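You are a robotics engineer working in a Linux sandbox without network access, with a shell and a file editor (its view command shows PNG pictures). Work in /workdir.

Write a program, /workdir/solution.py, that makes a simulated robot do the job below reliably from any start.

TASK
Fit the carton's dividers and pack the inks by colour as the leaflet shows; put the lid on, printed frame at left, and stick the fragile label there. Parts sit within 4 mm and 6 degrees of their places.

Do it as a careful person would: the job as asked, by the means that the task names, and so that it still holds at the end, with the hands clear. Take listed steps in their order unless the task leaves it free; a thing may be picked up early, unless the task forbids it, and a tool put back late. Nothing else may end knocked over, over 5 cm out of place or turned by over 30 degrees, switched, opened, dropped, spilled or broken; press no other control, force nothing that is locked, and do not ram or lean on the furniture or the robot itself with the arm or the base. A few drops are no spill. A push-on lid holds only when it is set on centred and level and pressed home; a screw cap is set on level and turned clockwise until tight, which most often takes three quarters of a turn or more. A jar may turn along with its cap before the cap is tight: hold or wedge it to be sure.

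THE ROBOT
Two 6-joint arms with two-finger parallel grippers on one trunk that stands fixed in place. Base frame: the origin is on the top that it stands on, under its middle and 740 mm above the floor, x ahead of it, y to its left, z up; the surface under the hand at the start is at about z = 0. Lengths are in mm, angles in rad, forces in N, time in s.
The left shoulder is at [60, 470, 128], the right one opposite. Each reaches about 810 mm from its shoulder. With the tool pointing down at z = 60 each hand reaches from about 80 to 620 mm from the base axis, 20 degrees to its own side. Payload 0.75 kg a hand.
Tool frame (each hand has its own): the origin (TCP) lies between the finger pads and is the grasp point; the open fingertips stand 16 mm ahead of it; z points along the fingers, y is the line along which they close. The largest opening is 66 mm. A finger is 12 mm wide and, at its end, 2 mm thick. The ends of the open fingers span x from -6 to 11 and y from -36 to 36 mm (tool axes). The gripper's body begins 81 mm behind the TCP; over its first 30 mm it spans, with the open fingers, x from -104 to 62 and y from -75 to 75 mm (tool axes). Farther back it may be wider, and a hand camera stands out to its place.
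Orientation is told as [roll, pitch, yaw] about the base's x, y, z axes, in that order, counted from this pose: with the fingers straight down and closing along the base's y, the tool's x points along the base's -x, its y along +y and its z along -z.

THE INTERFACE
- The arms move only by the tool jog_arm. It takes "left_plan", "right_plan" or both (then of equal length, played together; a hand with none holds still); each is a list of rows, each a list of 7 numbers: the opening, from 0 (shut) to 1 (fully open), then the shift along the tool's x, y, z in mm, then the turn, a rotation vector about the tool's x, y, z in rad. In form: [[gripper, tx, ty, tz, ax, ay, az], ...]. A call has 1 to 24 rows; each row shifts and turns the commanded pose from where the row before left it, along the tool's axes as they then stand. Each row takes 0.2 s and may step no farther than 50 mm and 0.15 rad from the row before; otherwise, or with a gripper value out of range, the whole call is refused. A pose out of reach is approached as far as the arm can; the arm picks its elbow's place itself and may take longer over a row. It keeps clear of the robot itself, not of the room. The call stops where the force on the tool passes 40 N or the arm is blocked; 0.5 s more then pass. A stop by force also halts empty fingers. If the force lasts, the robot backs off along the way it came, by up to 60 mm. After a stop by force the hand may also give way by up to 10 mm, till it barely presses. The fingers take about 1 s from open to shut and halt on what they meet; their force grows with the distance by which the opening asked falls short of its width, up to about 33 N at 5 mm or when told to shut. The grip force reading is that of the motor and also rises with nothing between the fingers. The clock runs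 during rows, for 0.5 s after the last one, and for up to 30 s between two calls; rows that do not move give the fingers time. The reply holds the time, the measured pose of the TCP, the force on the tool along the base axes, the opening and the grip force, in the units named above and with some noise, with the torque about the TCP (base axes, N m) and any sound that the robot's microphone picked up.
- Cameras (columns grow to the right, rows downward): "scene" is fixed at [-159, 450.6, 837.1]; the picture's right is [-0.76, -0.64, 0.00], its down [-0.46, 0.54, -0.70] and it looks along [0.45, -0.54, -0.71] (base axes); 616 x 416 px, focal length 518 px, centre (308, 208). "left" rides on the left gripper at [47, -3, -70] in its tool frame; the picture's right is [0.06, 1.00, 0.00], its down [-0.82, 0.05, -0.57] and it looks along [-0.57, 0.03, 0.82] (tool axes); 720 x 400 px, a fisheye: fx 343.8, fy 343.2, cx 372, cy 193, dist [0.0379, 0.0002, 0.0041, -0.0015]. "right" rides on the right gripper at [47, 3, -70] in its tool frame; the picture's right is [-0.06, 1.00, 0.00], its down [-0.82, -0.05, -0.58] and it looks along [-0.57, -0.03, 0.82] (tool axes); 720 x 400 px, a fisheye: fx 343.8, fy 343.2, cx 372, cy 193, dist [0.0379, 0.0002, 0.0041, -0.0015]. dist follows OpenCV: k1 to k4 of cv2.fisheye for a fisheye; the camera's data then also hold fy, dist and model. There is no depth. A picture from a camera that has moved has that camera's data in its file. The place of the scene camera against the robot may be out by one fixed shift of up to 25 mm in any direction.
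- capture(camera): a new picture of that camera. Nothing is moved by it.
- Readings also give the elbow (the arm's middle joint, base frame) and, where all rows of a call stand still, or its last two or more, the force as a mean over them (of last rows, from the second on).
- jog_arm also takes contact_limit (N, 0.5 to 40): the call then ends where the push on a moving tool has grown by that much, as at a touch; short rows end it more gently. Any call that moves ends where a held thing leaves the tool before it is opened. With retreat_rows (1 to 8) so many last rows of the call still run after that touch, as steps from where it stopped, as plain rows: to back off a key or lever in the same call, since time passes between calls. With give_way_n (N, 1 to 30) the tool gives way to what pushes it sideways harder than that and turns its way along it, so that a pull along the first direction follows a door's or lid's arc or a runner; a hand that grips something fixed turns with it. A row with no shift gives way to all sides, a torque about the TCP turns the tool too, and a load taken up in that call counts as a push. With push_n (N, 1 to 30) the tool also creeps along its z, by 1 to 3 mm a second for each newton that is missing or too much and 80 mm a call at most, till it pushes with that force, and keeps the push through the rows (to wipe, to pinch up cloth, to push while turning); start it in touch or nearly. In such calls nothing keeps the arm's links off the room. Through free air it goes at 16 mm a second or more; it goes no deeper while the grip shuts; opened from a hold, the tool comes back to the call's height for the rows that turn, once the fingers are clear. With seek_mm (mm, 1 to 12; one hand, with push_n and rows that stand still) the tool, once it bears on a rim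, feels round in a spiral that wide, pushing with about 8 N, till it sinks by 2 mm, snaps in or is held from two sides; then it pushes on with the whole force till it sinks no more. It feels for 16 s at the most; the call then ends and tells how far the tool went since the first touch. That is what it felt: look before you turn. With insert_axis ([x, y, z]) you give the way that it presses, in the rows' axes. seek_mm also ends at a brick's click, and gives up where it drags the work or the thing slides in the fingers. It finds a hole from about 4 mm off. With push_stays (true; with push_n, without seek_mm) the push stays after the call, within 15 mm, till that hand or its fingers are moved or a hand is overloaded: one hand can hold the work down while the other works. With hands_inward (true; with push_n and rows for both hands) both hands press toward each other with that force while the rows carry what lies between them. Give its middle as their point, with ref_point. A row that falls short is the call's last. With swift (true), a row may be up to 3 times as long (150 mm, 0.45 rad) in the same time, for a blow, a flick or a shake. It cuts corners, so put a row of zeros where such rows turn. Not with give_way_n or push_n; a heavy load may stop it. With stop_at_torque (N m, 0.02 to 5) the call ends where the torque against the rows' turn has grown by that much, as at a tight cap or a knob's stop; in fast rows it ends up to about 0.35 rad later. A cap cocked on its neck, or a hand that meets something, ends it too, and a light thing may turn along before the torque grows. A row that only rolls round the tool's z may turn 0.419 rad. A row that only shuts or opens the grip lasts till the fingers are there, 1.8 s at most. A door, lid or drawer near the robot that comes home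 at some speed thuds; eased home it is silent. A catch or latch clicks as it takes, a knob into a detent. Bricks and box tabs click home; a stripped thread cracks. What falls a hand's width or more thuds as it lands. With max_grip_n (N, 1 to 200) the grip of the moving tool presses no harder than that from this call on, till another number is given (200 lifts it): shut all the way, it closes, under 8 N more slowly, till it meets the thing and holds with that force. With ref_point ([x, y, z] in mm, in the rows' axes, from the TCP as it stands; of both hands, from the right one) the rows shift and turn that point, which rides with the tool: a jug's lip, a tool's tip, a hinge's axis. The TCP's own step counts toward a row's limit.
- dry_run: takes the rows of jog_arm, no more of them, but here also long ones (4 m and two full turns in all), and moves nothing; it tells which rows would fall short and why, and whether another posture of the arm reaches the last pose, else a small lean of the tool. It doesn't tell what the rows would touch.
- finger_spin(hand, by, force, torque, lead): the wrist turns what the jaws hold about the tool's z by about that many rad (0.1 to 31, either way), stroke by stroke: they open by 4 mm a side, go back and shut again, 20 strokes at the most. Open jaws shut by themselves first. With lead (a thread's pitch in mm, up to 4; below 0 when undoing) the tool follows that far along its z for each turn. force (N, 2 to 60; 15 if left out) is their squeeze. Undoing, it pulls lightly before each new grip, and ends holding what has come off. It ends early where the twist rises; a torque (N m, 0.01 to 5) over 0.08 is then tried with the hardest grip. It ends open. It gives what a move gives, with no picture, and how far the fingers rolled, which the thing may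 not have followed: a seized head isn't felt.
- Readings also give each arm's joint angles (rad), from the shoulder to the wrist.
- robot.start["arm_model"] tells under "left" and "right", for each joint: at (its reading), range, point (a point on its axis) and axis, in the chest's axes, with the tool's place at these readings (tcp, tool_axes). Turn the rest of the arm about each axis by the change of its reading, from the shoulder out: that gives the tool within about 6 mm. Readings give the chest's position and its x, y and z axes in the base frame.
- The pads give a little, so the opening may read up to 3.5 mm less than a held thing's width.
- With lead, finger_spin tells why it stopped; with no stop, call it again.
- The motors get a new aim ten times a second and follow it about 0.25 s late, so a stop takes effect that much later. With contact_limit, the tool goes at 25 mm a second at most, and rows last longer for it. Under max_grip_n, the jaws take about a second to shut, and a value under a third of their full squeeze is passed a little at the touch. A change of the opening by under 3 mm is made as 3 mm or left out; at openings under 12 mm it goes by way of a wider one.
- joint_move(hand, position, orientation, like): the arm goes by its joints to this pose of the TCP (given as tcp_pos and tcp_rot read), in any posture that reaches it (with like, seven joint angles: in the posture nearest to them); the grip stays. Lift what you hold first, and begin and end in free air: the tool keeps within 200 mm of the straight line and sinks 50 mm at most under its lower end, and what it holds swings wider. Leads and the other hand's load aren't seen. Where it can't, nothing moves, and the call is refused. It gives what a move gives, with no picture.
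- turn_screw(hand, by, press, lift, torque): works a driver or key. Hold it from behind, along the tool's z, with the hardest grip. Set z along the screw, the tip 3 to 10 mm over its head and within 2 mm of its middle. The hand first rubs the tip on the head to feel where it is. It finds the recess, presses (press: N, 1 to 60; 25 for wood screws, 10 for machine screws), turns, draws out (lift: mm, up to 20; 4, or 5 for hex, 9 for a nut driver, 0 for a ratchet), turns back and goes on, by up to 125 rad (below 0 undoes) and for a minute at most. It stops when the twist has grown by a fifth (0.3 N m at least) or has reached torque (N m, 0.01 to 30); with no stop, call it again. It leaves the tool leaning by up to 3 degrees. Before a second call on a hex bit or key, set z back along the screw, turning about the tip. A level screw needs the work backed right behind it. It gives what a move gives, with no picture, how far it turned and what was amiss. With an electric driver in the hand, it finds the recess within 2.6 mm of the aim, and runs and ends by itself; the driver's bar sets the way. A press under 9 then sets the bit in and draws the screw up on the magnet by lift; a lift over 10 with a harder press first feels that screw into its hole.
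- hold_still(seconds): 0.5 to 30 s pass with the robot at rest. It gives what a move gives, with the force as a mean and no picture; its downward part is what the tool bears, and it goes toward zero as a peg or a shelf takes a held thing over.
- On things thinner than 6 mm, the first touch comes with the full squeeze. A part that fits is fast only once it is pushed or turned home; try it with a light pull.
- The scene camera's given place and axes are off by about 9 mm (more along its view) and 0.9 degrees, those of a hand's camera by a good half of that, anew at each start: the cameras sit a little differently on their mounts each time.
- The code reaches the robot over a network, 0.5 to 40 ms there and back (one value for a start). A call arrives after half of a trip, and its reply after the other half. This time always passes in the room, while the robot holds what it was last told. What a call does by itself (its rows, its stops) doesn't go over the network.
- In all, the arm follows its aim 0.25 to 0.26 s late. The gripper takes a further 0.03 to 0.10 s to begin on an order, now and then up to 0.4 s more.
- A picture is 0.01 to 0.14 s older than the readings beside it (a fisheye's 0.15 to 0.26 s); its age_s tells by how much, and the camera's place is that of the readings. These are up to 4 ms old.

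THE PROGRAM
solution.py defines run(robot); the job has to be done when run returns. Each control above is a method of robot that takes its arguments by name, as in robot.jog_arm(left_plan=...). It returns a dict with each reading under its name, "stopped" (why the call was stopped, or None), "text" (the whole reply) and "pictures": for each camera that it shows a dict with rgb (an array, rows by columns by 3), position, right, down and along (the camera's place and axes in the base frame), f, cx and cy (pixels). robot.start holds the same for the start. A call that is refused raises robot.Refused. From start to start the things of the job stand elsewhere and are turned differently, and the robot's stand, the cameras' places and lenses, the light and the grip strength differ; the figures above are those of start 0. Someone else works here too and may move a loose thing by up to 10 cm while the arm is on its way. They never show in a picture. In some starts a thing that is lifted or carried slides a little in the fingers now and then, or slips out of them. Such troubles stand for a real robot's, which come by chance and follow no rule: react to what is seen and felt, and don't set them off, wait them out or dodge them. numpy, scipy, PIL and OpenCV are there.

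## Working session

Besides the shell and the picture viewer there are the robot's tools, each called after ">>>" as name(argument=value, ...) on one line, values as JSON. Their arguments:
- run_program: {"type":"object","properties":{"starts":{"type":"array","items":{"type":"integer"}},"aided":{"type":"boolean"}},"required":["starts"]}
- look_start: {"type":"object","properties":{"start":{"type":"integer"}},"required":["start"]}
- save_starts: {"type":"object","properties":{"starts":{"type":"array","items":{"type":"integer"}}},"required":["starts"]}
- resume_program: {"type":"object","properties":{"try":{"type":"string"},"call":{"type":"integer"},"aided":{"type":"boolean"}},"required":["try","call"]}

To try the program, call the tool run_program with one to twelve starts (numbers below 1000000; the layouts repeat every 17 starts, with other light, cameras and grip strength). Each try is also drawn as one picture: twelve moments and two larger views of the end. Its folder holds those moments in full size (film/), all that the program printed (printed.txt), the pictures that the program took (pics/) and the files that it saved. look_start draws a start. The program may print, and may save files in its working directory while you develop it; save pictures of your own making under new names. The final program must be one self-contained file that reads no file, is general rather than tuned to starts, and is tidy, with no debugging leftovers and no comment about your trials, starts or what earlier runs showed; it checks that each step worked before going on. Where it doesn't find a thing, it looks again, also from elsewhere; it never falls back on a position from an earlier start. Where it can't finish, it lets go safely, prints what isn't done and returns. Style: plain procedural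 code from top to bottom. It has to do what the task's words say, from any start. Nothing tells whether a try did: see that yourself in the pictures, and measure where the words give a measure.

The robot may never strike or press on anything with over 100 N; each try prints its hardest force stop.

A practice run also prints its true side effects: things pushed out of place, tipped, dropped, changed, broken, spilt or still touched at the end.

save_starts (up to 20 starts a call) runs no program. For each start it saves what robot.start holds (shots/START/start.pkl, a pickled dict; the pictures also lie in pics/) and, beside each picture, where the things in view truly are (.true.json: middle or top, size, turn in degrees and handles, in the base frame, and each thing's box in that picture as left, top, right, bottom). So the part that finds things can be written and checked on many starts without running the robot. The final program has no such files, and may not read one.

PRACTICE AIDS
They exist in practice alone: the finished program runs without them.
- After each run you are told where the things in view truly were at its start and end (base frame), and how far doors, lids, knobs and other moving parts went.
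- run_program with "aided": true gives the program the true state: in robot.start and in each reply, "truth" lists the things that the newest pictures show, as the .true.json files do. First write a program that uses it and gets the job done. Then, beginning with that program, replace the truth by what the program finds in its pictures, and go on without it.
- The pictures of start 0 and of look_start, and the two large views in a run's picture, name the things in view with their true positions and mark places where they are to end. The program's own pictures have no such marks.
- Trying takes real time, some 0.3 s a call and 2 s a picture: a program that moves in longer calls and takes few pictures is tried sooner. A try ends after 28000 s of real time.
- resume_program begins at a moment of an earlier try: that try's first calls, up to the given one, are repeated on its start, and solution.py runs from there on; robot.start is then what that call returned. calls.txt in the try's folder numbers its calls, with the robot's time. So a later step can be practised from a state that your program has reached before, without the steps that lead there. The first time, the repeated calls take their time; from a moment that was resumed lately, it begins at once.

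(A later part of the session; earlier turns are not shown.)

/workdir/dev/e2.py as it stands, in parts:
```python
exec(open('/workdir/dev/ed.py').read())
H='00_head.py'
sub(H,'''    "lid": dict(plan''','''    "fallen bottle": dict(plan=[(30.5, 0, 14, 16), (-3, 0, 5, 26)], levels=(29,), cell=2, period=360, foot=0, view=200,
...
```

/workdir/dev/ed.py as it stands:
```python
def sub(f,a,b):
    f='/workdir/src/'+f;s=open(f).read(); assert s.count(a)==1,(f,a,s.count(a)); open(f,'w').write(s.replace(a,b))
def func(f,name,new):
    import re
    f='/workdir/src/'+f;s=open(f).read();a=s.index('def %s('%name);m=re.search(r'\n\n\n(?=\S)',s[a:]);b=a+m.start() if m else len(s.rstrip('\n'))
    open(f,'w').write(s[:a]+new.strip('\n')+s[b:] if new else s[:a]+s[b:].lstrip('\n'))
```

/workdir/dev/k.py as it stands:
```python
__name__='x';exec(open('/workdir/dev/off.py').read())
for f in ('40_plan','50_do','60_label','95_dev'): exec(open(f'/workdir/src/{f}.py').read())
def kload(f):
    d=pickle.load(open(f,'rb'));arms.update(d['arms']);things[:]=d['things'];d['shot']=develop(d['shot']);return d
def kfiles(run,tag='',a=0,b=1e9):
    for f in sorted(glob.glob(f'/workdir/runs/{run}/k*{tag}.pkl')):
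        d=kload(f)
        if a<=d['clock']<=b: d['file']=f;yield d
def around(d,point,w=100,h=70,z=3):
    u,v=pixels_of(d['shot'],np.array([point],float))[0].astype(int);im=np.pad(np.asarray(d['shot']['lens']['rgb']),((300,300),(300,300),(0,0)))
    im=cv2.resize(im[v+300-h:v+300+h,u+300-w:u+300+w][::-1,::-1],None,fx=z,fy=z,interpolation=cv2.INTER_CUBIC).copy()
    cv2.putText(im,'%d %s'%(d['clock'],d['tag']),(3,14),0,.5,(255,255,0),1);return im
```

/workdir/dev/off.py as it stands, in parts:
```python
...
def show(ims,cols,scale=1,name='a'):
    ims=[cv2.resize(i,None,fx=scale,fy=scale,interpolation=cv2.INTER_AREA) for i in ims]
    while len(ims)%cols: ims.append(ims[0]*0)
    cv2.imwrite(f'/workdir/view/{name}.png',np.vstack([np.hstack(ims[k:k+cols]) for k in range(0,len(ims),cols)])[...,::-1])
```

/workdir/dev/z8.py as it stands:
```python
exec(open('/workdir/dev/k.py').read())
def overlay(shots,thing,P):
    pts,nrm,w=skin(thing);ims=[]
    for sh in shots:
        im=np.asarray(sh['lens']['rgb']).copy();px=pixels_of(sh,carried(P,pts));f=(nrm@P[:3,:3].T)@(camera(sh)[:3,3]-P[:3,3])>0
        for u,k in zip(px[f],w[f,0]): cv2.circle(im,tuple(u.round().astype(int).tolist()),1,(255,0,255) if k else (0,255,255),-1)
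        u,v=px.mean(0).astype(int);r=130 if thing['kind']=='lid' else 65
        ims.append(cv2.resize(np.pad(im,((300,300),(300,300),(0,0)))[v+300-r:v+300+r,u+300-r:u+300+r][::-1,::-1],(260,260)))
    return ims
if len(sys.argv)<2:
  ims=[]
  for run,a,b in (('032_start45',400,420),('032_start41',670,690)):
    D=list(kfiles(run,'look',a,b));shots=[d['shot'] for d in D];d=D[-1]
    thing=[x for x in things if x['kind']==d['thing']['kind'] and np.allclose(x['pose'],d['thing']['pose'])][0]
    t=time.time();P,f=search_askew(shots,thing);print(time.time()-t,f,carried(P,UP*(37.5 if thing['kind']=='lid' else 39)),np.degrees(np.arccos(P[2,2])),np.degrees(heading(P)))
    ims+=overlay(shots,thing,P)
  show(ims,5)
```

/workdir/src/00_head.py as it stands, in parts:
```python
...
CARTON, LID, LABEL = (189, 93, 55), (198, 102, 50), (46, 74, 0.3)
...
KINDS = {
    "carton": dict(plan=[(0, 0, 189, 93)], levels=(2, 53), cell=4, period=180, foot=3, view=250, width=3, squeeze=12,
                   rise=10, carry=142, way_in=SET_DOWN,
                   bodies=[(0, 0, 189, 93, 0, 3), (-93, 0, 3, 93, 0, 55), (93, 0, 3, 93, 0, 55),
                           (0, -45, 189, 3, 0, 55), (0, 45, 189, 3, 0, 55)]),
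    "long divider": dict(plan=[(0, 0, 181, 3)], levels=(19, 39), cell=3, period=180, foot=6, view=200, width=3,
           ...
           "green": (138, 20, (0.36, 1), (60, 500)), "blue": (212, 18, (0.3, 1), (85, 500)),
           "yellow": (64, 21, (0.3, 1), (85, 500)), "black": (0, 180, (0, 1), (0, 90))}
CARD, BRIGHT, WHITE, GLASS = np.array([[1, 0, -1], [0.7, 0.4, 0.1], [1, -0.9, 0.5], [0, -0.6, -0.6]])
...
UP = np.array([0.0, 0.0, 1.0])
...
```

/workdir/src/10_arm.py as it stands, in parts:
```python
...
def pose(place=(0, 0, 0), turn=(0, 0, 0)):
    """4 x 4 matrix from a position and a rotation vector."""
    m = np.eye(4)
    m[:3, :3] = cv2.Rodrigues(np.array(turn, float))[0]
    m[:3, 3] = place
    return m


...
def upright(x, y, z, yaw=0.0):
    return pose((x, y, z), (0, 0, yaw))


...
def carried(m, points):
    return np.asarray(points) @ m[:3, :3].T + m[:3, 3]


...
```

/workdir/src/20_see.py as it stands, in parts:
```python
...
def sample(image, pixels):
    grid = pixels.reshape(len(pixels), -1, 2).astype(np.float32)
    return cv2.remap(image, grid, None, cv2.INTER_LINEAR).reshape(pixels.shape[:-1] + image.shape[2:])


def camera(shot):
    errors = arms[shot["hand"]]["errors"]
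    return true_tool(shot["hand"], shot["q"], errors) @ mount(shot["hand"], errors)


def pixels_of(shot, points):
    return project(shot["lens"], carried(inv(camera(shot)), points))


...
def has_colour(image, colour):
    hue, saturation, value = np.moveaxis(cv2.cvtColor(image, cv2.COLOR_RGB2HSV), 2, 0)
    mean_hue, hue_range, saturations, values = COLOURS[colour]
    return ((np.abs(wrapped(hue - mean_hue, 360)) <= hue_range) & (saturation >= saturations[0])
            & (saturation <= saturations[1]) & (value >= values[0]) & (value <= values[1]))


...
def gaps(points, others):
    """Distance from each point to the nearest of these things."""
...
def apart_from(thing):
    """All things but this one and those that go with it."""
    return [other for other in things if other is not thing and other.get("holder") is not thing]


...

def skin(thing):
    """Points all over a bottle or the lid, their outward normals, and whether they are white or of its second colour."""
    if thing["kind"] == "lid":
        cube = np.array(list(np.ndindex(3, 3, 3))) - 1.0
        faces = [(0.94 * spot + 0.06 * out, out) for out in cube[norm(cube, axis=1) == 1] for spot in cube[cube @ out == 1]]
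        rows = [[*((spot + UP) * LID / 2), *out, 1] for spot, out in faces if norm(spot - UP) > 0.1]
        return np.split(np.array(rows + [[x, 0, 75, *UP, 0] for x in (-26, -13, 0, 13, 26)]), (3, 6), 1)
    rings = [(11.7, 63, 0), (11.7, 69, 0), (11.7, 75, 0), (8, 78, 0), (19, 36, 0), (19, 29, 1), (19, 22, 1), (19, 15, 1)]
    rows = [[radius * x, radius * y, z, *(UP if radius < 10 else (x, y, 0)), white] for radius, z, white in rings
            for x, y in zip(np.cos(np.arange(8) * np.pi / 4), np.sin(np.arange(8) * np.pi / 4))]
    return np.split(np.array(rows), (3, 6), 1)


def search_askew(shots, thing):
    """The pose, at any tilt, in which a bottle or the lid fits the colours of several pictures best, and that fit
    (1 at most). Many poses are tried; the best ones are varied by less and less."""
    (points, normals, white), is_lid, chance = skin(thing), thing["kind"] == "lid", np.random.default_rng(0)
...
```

View /workdir/view/a.png

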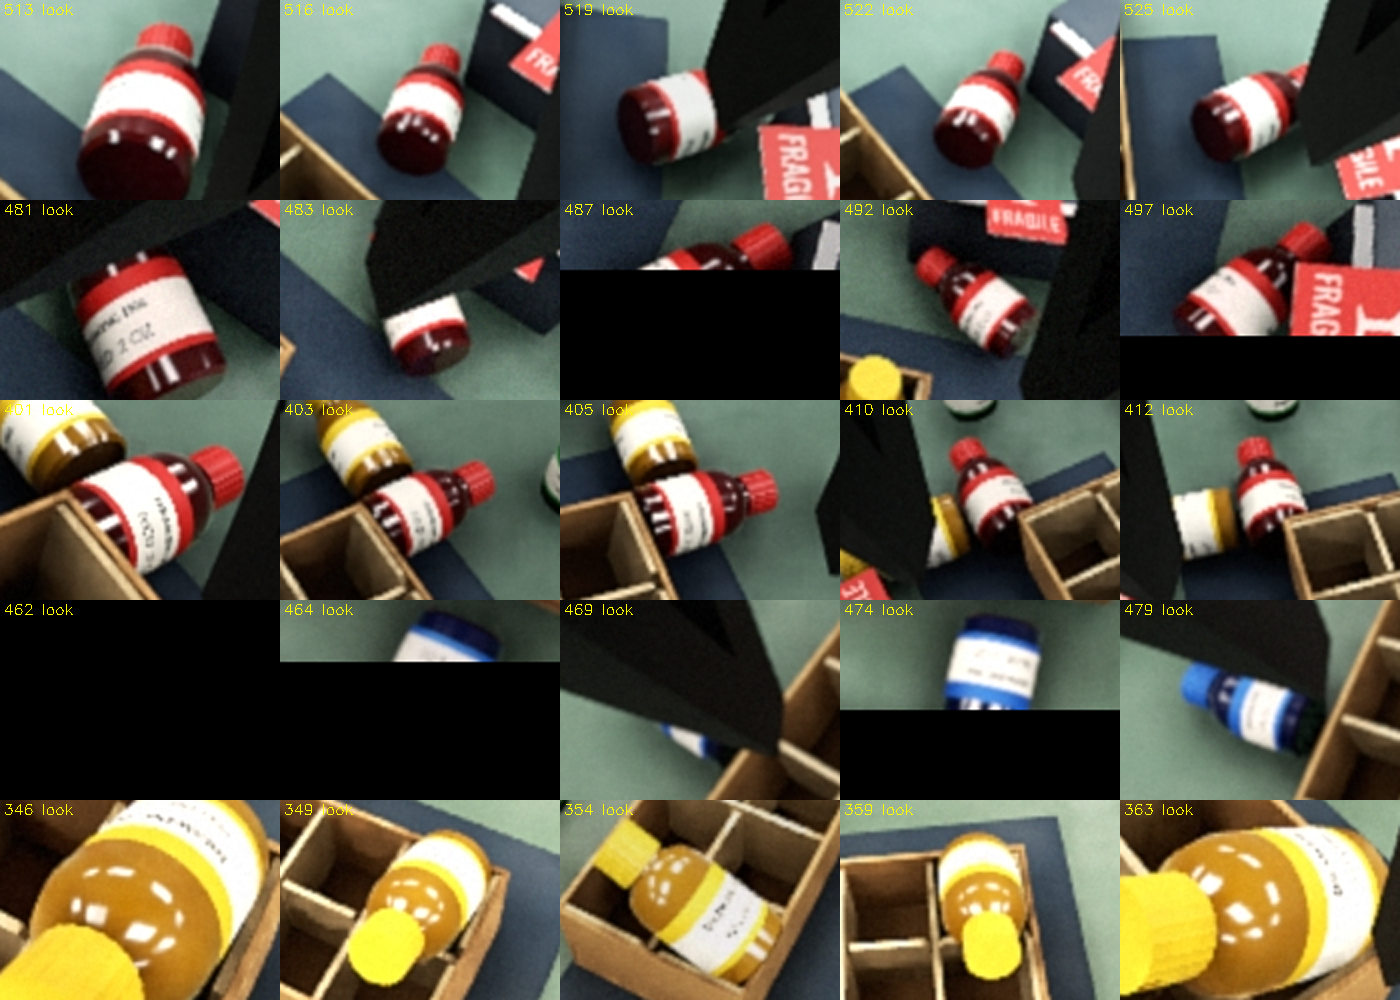

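```bash
cd /workdir && cp -r src src_032b && cat > dev/e20.py <<'E'
exec(open('/workdir/dev/ed.py').read())
func('20_see.py','search_askew','''
def search_askew(shots, thing, spread):
    """The pose, at any tilt, in which a bottle or the lid fits the colours of three pictures best, and that fit
    (1 at most). Many poses are tried, near where it was and flat on the table farther off; the best ones are
    varied by less and less."""
    (points, normals, white), is_lid, chance = skin(thing), thing["kind"] == "lid", np.random.default_rng(0)
    masks = [(2 * np.dstack([has_colour(shot["image"], colour) for colour in ("black" if is_lid else thing["colour"], "white")]) - 1)
             .astype(np.float32) * shot["free"][..., None] for shot in shots]
    others = [other for other in apart_from(thing) if other["kind"] != "label"]
    middle, last = UP * (50 if is_lid else 45), middle_of(thing)

    def fits(places, turns, blurred):
        spots, outward = (np.einsum("kij,nj->kni", turns.as_matrix(), local) for local in (points - middle, normals))
        shares = []
        for shot, mask in zip(shots, blurred):
            toward = camera(shot)[:3, 3] - places
            facing = np.clip(np.einsum("kni,ki->kn", outward, toward / norm(toward, axis=1)[:, None]), 0, 0.5)
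            seen = sample(mask, pixels_of(shot, spots + places[:, None]))
            shares.append(np.sum(facing * np.where(white.T, seen[..., 1], seen[..., 0]), 1) / facing.sum(1))
        lowest = places[:, 2] + spots[..., 2].min(1)
        possible = (gaps(places, others) > (0 if is_lid else 8)) & (lowest > -6) & (lowest < (45 if is_lid else 95))
        return np.where(possible, np.sort(shares, 0)[-3:].mean(0), -1)

    flat = Rotation.from_rotvec(chance.uniform(-np.pi, np.pi, (24000, 1)) * UP) * Rotation.from_rotvec((0, 0 if is_lid else np.pi / 2, 0))
    turns = Rotation.concatenate([Rotation.random(12000, chance), flat])
    places = np.r_[np.c_[chance.normal(last[:2], min(spread, 50), (12000, 2)), chance.uniform(10, 120, 12000)],
                   np.c_[chance.normal(last[:2], spread, (24000, 2)), np.full(24000, 50 if is_lid else 20)]]
    for scale in 0.72 ** np.arange(10):
        blurred = [cv2.GaussianBlur(mask, (0, 0), 1.5 + 4 * scale) for mask in masks]
        fit = np.concatenate([fits(places[k:k + 3000], turns[k:k + 3000], blurred) for k in range(0, len(places), 3000)])
        best = np.argsort(-fit)[:int(10 + 150 * scale)]
        found = pose(places[best[0]], turns[best[0]].as_rotvec()) @ pose(-middle), fit[best[0]]
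        parents = np.resize(best, 3000)
        places = places[parents] + chance.normal(0, 9 * scale, (3000, 3))
        turns = Rotation.from_rotvec(chance.normal(0, (0.15 if is_lid else 0.35) * scale, (3000, 3))) * turns[parents]
    return found


def middle_of(thing):
    return carried(thing["pose"], UP * KINDS[thing["kind"]]["bodies"][-1][5] * 0.8)
''')
E
python3 dev/e20.py; cat > dev/z10.py <<'E'
exec(open('/workdir/dev/k.py').read())
exec(open('/workdir/dev/z8.py').read().split("if len(sys.argv)")[0].split("\n",1)[1])
ims=[]
cases=[('033_start0',512,526,(395,43,20)),('033_start3',480,498,(401,-120,19)),('033_start6',400,414,(315,-86,22)),('033_start4',461,480,(159,-66,19)),('033_start1',346,361,(285,-86,71)),
 ('033_start0',362,381,(277,-16,70)),('033_start3',344,365,(292,-53,67)),('033_start0',480,491,(457,-161,19)),('033_start2',345,361,(168,-156,19)),('033_start4',337,353,(427,-185,19)),('033_start4',413,422,(68,-233,19)),('032_start45',400,420,(0,0,0)),('032_start41',670,690,(0,0,0))]
for run,a,b,p in cases:
    D=list(kfiles(run,'look',a,b));shots=[d['shot'] for d in D];d=kload(D[0]['file'])
    thing=[x for x in things if x['kind']==d['thing']['kind'] and np.allclose(x['pose'],d['thing']['pose'])][0]
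    t=time.time();P,f=search_askew(shots,thing,120);print(run,len(shots),'%.1fs fit %.2f'%(time.time()-t,f),carried(P,UP*39),p,'tilt %.0f'%np.degrees(np.arccos(P[2,2])))
E
python3 dev/z10.py
```

```text
033_start0 5 2.7s fit 0.69 [594.81 128.29  53.14] (395, 43, 20) tilt 127
033_start3 5 2.6s fit 0.71 [580.24  37.23  69.01] (401, -120, 19) tilt 148
033_start6 5 2.7s fit 0.64 [405.7    0.54  70.32] (315, -86, 22) tilt 47
033_start4 5 2.8s fit 0.73 [315.27 110.88  24.29] (159, -66, 19) tilt 39
033_start1 4 2.3s fit 0.87 [279.61 -87.77  70.61] (285, -86, 71) tilt 59
033_start0 5 2.6s fit 0.87 [276.34 -15.69  70.19] (277, -16, 70) tilt 70
033_start3 5 2.6s fit 0.90 [292.32 -51.84  66.27] (292, -53, 67) tilt 63
033_start0 4 2.2s fit 0.66 [590.92 125.64  58.26] (457, -161, 19) tilt 130
033_start2 4 2.2s fit 0.38 [ 167.34 -159.05   18.9 ] (168, -156, 19) tilt 92
033_start4 4 2.2s fit 0.35 [ 320.46 -174.42   37.44] (427, -185, 19) tilt 53
033_start4 3 1.8s fit 0.43 [575.63 -82.38  56.19] (68, -233, 19) tilt 113
032_start45 5 2.8s fit 0.84 [279.6   27.35  68.58] (0, 0, 0) tilt 65
032_start41 5 3.0s fit 0.73 [387.31  64.46 111.23] (0, 0, 0) tilt 119
```

```bash
cd /workdir && cat >> dev/z10.py <<'E'
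    if len(sys.argv)>1 and cases.index((run,a,b,p)) in eval(sys.argv[1]):
        o=overlay(shots,thing,P);ims+=o+[o[0]*0]*(5-len(o))
if ims: show(ims,5,0.8)
E
python3 dev/z10.py "[0,1,3,12]" >/dev/null
```

```text
(no output)
```

View /workdir/view/a.png

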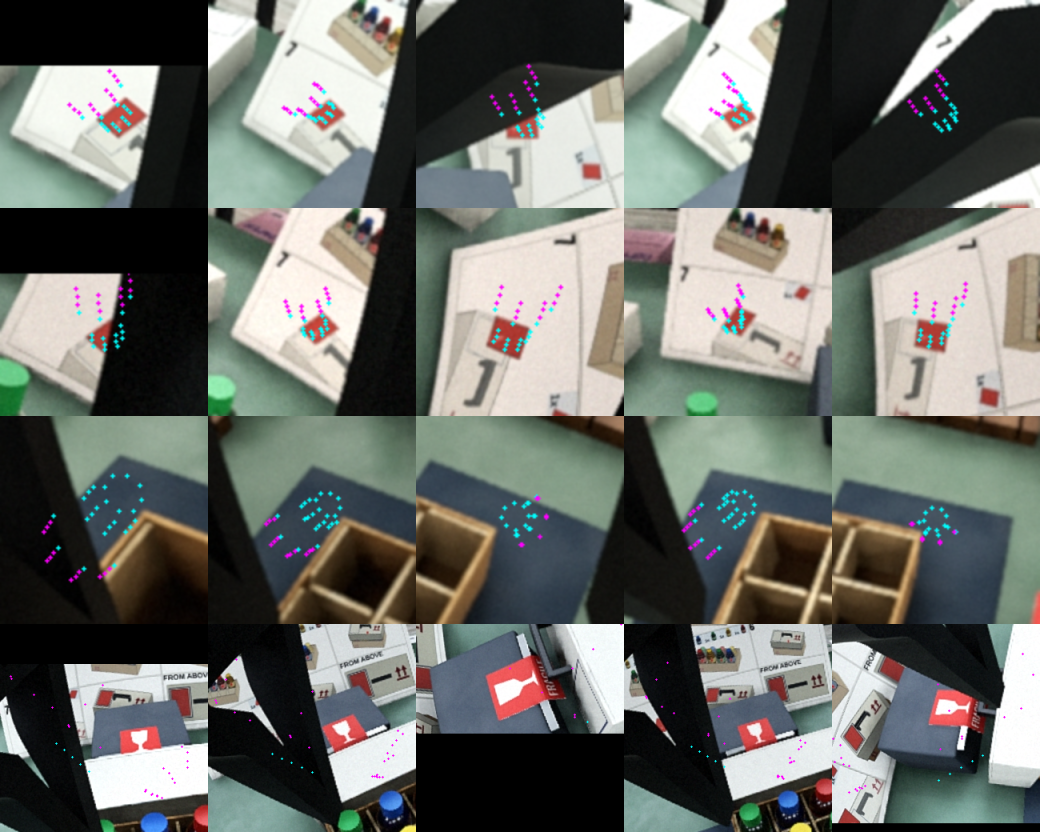

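```bash
cd /workdir && cat > dev/e21.py <<'E'
exec(open('/workdir/dev/ed.py').read())
func('20_see.py','skin','''
def skin(thing):
    """Points all over a bottle or the lid, their outward normals, the colours that it has, and which of them each point has."""
    if thing["kind"] == "lid":
        cube = np.array(list(np.ndindex(3, 3, 3))) - 1.0
        faces = [(0.94 * spot + 0.06 * out, out) for out in cube[norm(cube, axis=1) == 1] for spot in cube[cube @ out == 1]]
        rows = [[*((spot + UP) * LID / 2), *out, 0] for spot, out in faces if norm(spot - UP) > 0.1]
        rows, colours = np.array(rows + [[x, 0, 75, *UP, 1] for x in (-26, -13, 0, 13, 26)]), ("white", "black")
    else:
        rings = [(8, 78, 1), (11.7, 75, 1), (11.7, 69, 1), (11.7, 63, 1), (17, 47, 2), (19, 36, 1), (19, 29, 0), (19, 22, 0),
                 (19, 15, 0), (18.5, 4, 2)]
        rows = np.array([[radius * x, radius * y, z, *(UP if radius < 10 else (x, y, 0)), colour] for radius, z, colour in rings
                         for x, y in zip(np.cos(np.arange(8) * np.pi / 4), np.sin(np.arange(8) * np.pi / 4))])
        colours = ("white", thing["colour"], "glass")
    return rows[:, :3], rows[:, 3:6], colours, rows[:, 6:] == np.arange(len(colours))
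''')
sub('20_see.py','''(points, normals, white), is_lid, chance''','''(points, normals, colours, painted), is_lid, chance''')
sub('20_see.py','''    masks = [(2 * np.dstack([has_colour(shot["image"], colour) for colour in ("black" if is_lid else thing["colour"], "white")]) - 1)
             .astype(np.float32) * shot["free"][..., None] for shot in shots]''','''    masks = [(2 * np.dstack([has_colour(shot["image"], colour) for colour in colours]).astype(np.float32) - 1)
             * shot["free"][..., None] for shot in shots]''')
sub('20_see.py','''            shares.append(np.sum(facing * np.where(white.T, seen[..., 1], seen[..., 0]), 1) / facing.sum(1))''',
'''            shares.append(np.mean(np.einsum("kn,knc,nc->kc", facing, seen, painted) / (facing @ painted + 0.3), 1))''')
sub('00_head.py','''"black": (0, 180, (0, 1), (0, 90))}''','''"black": (0, 180, (0, 1), (0, 90)),
           "glass": (0, 180, (0.4, 1), (0, 500))}''')
E
python3 dev/e21.py; sed -i 's/pts,nrm,w=skin(thing)/pts,nrm,_,w=skin(thing)/' dev/z8.py; python3 dev/z10.py
```

```text
033_start0 5 3.3s fit 0.44 [241.24 -99.25  27.11] (395, 43, 20) tilt 62
033_start3 5 3.3s fit 0.50 [ 402.18 -122.42   15.43] (401, -120, 19) tilt 106
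033_start6 5 3.2s fit 0.34 [404.53  -4.84 101.34] (315, -86, 22) tilt 146
033_start4 5 3.2s fit 0.34 [156.37 -70.18  16.92] (159, -66, 19) tilt 94
033_start1 4 2.9s fit 0.73 [280.16 -87.88  71.29] (285, -86, 71) tilt 59
033_start0 5 3.6s fit 0.79 [275.92 -15.23  70.62] (277, -16, 70) tilt 69
033_start3 5 3.5s fit 0.85 [291.69 -52.09  66.83] (292, -53, 67) tilt 64
033_start0 4 2.8s fit 0.38 [241.85 -99.24  27.61] (457, -161, 19) tilt 60
033_start2 4 2.6s fit 0.40 [ 167.6  -159.07   18.92] (168, -156, 19) tilt 92
033_start4 4 2.6s fit 0.35 [ 428.35 -189.35   15.14] (427, -185, 19) tilt 93
033_start4 3 2.2s fit 0.20 [629.4  -84.89  17.01] (68, -233, 19) tilt 109
032_start45 5 3.2s fit 0.67 [279.53  26.07  68.41] (0, 0, 0) tilt 64
032_start41 5 2.7s fit 0.54 [283.61  -1.    65.88] (0, 0, 0) tilt 72
```

```bash
cd /workdir && cat > dev/z11.py <<'E'
exec(open('/workdir/dev/k.py').read())
exec(open('/workdir/dev/z8.py').read().split("if len(sys.argv)")[0].split("\n",1)[1])
ims=[]
for run,a,b,p in [('033_start0',512,526,(395,43,20)),('033_start6',400,414,(315,-86,22)),('033_start0',480,491,(457,-161,19))]:
    D=list(kfiles(run,'look',a,b));shots=[d['shot'] for d in D];d=kload(D[0]['file'])
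    thing=[x for x in things if x['kind']==d['thing']['kind'] and np.allclose(x['pose'],d['thing']['pose'])][0]
    print([(x['kind'],x['pose'][:2,3].round()) for x in things if x['kind'] in('feeder','fallen bottle','carton')])
    thing['pose']=upright(p[0],p[1],0)
    P,f=search_askew(shots,thing,10);print(run,f,carried(P,UP*39),p,np.degrees(np.arccos(P[2,2])))
    pts,nrm,cols,paint=skin(thing)
    for sh in shots:
        m=(2*np.dstack([has_colour(sh['image'],c) for c in cols]).astype(np.float32)-1)*sh['free'][...,None]
        tw=camera(sh)[:3,3]-P[:3,3];fa=np.clip(nrm@P[:3,:3].T@tw/norm(tw),0,.5)
        s=sample(m,pixels_of(sh,carried(P,pts)));print('   ',np.einsum('n,nc,nc->c',fa,s,paint)/(fa@paint+.3))
    o=overlay(shots,thing,P);ims+=o+[o[0]*0]*(5-len(o))
show(ims,5,.9)
E
python3 dev/z11.py
```

```text
[('carton', array([271.,  49.])), ('feeder', array([490., -14.])), ('fallen bottle', array([ 458., -168.])), ('fallen bottle', array([286., -96.]))]
033_start0 0.6119499542116192 [399.12  39.11  14.21] (395, 43, 20) 103.58626671167728
    [0.89 0.5  0.81]
    [0.92 0.83 0.88]
    [ 0.51 -0.03  0.06]
    [0.89 0.88 0.7 ]
    [0.66 0.28 0.3 ]
[('carton', array([263.,  57.])), ('feeder', array([469.,  -3.])), ('fallen bottle', array([313., -90.])), ('fallen bottle', array([366., -81.]))]
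033_start6 0.3754721298243175 [295.48 -66.7   47.  ] (315, -86, 22) 99.16550014484096
    [0.14 0.42 0.3 ]
    [0.37 0.92 0.51]
    [0.3  0.31 0.75]
    [-0.49 -0.05 -0.3 ]
    [-0.26  0.12 -0.16]
[('carton', array([271.,  49.])), ('feeder', array([490., -14.])), ('fallen bottle', array([286., -96.]))]
033_start0 0.559822067550035 [ 462.07 -168.94   14.79] (457, -161, 19) 92.77978192201722
    [0.79 0.59 0.56]
    [0.91 0.95 0.29]
    [0. 0. 0.]
    [0.88 0.89 0.29]
```

View /workdir/view/a.png

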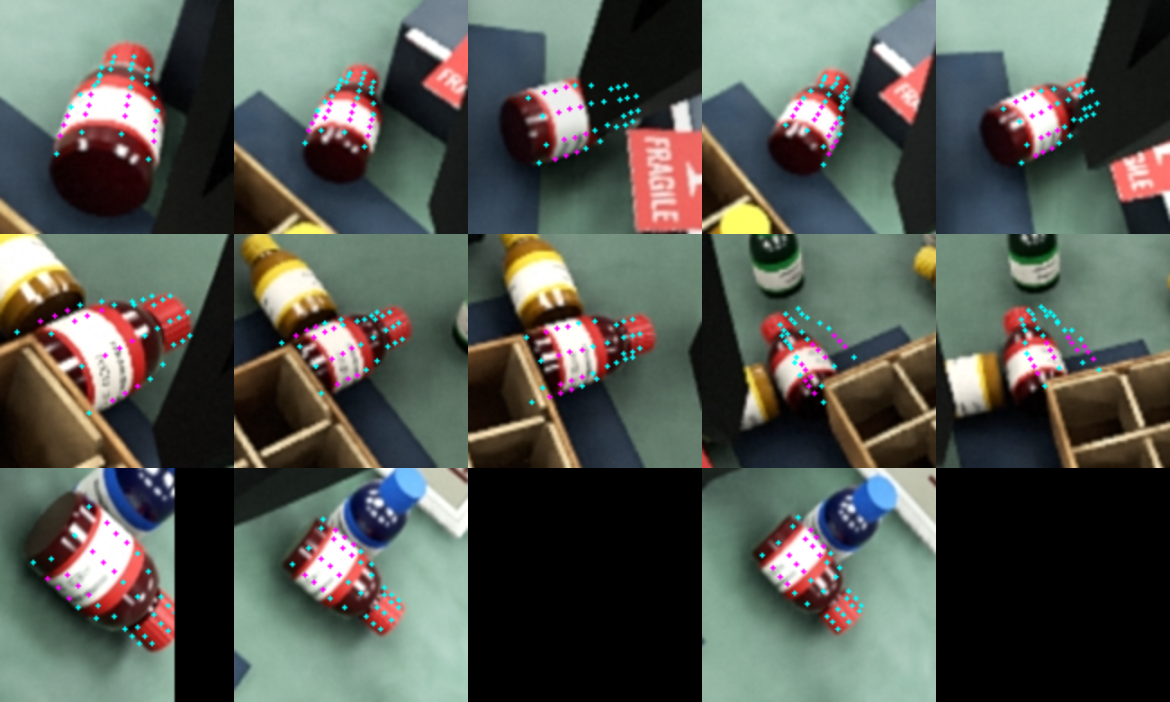

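```bash
cd /workdir && cat > dev/e22.py <<'E'
exec(open('/workdir/dev/ed.py').read())
sub('20_see.py','''        rings = [(8, 78, 1), (11.7, 75, 1), (11.7, 69, 1), (11.7, 63, 1), (17, 47, 2), (19, 36, 1), (19, 29, 0), (19, 22, 0),
                 (19, 15, 0), (18.5, 4, 2)]''','''        rings = [(9, 78, 1), (11.7, 76.5, 1), (11.7, 69, 1), (11.7, 62.5, 1), (17, 47, 2), (19, 38, 1), (19, 34.5, 1), (19, 30, 0),
                 (19, 22, 0), (19, 14.5, 0), (18.5, 4, 2)]''')
sub('20_see.py','''for x, y in zip(np.cos(np.arange(8) * np.pi / 4), np.sin(np.arange(8) * np.pi / 4))])''','''for x, y in zip(np.cos(np.arange(12) * np.pi / 6), np.sin(np.arange(12) * np.pi / 6))])''')
sub('20_see.py','''            shares.append(np.mean(np.einsum("kn,knc,nc->kc", facing, seen, painted) / (facing @ painted + 0.3), 1))''',
'''            by_colour = np.einsum("kn,knc,nc->kc", facing, seen, painted) / (facing @ painted + 0.3)
            shares.append((by_colour.mean(1) + by_colour[:, :2].min(1)) / 2)''')
sub('20_see.py','''    others = [other for other in apart_from(thing) if other["kind"] != "label"]''','''    others = [other for other in apart_from(thing) if other["kind"] not in ("label", "fallen bottle")]''')
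sub('20_see.py','''facing = np.clip(np.einsum("kni,ki->kn", outward, toward / norm(toward, axis=1)[:, None]), 0, 0.5)''','''facing = np.clip(np.einsum("kni,ki->kn", outward, toward / norm(toward, axis=1)[:, None]) + 0.1, 0, 0.3)''')
E
python3 dev/e22.py; python3 dev/z10.py; python3 dev/z11.py | grep ^033
```

```text
033_start0 5 5.1s fit 0.18 [615.84 -97.56  25.93] (395, 43, 20) tilt 123
033_start3 5 4.9s fit 0.34 [ 404.53 -121.01   12.74] (401, -120, 19) tilt 101
033_start6 5 4.8s fit 0.05 [656.63 123.07  36.74] (315, -86, 22) tilt 87
033_start4 5 4.9s fit 0.21 [156.48 -69.4   17.09] (159, -66, 19) tilt 94
033_start1 4 4.4s fit 0.05 [ 265.42 -439.36   16.41] (285, -86, 71) tilt 107
033_start0 5 5.0s fit 0.65 [287.24 -96.52  13.99] (277, -16, 70) tilt 88
033_start3 5 4.9s fit 0.62 [293.13 -51.28  64.98] (292, -53, 67) tilt 61
033_start0 4 4.1s fit 0.02 [ 223.22 -129.06   13.59] (457, -161, 19) tilt 89
033_start2 4 4.3s fit 0.02 [ 267.02 -442.97   36.74] (168, -156, 19) tilt 101
033_start4 4 4.6s fit 0.18 [ 431.16 -189.64   12.4 ] (427, -185, 19) tilt 95
033_start4 3 3.7s fit 0.15 [ 635.2  -103.84   34.08] (68, -233, 19) tilt 141
032_start45 5 5.5s fit 0.19 [628.99 -86.6   29.06] (0, 0, 0) tilt 130
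032_start41 5 2.4s fit 0.52 [323.63 -22.9   95.31] (0, 0, 0) tilt 124
033_start0 0.39518160186312884 [399.63  39.48  14.16] (395, 43, 20) 103.58724677111387
033_start6 0.45914543877204045 [311.68 -91.72  15.74] (315, -86, 22) 94.06112888763286
033_start0 0.38937338115061415 [ 461.39 -169.28   15.96] (457, -161, 19) 89.97941372684178
```

```bash
cd /workdir && cat > dev/e23.py <<'E'
exec(open('/workdir/dev/ed.py').read())
func('20_see.py','search_askew','''
def search_askew(shots, thing, spread):
    """The pose, at any tilt, in which a bottle or the lid fits the colours of the pictures best, and that fit, of 1 a
    picture at most. Many poses are tried, near where it was and flat on the table farther off; the best ones are
    varied by less and less."""
    (points, normals, colours, painted), is_lid, chance = skin(thing), thing["kind"] == "lid", np.random.default_rng(0)
    masks = [(np.dstack([has_colour(shot["image"], colour) for colour in colours]) * shot["free"][..., None]) for shot in shots]
    others = [other for other in apart_from(thing) if other["kind"] not in ("label", "fallen bottle")]
    middle, last = UP * (50 if is_lid else 45), middle_of(thing)[:2]

    def fits(places, turns, blurred):
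        spots, outward = (np.einsum("kij,nj->kni", turns.as_matrix(), local) for local in (points - middle, normals))
        total = 0
        for shot, mask in zip(shots, blurred):
            toward = camera(shot)[:3, 3] - places
            facing = np.clip(np.einsum("kni,ki->kn", outward, toward / norm(toward, axis=1)[:, None]), 0, 0.5)
            seen = sample(mask, pixels_of(shot, spots + places[:, None]))
            total += np.prod(np.einsum("kn,knc,nc->kc", facing, seen, painted) / (facing @ painted + 0.3), 1)
        lowest = places[:, 2] + spots[..., 2].min(1)
        return total * ((gaps(places, others) > (0 if is_lid else 8)) & (lowest > -3) & (lowest < (45 if is_lid else 95)))

    flat = Rotation.from_rotvec(chance.uniform(-np.pi, np.pi, (24000, 1)) * UP) * Rotation.from_rotvec((0, 0 if is_lid else np.pi / 2, 0))
    turns = Rotation.concatenate([Rotation.random(12000, chance), flat])
    places = np.r_[np.c_[chance.normal(last, min(spread, 50), (12000, 2)), chance.uniform(10, 120, 12000)],
                   np.c_[chance.normal(last, spread, (24000, 2)), np.full(24000, 50 if is_lid else 20)]]
    for scale in 0.72 ** np.arange(10):
        blurred = [cv2.GaussianBlur(mask, (0, 0), 1.5 + 4 * scale) for mask in masks]
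        fit = np.concatenate([fits(places[k:k + 3000], turns[k:k + 3000], blurred) for k in range(0, len(places), 3000)])
        best = np.argsort(-fit)[:int(10 + 150 * scale)]
        found = pose(places[best[0]], turns[best[0]].as_rotvec()) @ pose(-middle), fit[best[0]]
        parents = np.resize(best, 3000)
        places = places[parents] + chance.normal(0, 9 * scale, (3000, 3))
        turns = Rotation.from_rotvec(chance.normal(0, (0.15 if is_lid else 0.35) * scale, (3000, 3))) * turns[parents]
    return found
''')
E
python3 dev/e23.py; python3 dev/z10.py; python3 dev/z11.py | grep ^033
```

```text
033_start0 5 5.7s fit 1.40 [394.49  36.78  18.68] (395, 43, 20) tilt 106
033_start3 5 5.8s fit 0.68 [ 399.84 -120.09   17.28] (401, -120, 19) tilt 103
033_start6 5 5.4s fit 1.99 [308.51 -85.6   21.53] (315, -86, 22) tilt 98
033_start4 5 5.3s fit 2.00 [375.04 -32.34  19.49] (159, -66, 19) tilt 96
033_start1 4 4.4s fit 2.01 [280.36 -87.75  70.11] (285, -86, 71) tilt 59
033_start0 5 5.7s fit 2.83 [285.12 -95.39  19.09] (277, -16, 70) tilt 90
033_start3 5 6.0s fit 2.87 [292.81 -51.39  65.81] (292, -53, 67) tilt 60
033_start0 4 4.7s fit 1.05 [ 461.64 -165.73   15.47] (457, -161, 19) tilt 100
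033_start2 4 4.8s fit 0.63 [ 168.13 -159.9    15.42] (168, -156, 19) tilt 93
033_start4 4 4.9s fit 0.40 [ 427.76 -188.96   16.05] (427, -185, 19) tilt 95
033_start4 3 3.4s fit 0.61 [ 347.32 -215.75   19.7 ] (68, -233, 19) tilt 83
032_start45 5 5.9s fit 2.16 [279.17  23.65  72.12] (0, 0, 0) tilt 59
032_start41 5 3.0s fit 2.04 [280.84 -49.04  65.06] (0, 0, 0) tilt 68
033_start0 1.4082675067808181 [394.71  36.94  18.79] (395, 43, 20) 105.86673435316794
033_start6 1.9966095606420535 [308.47 -85.47  21.69] (315, -86, 22) 98.0824336013449
033_start0 1.0562996885283753 [ 461.69 -165.53   15.72] (457, -161, 19) 100.1467468103278
```

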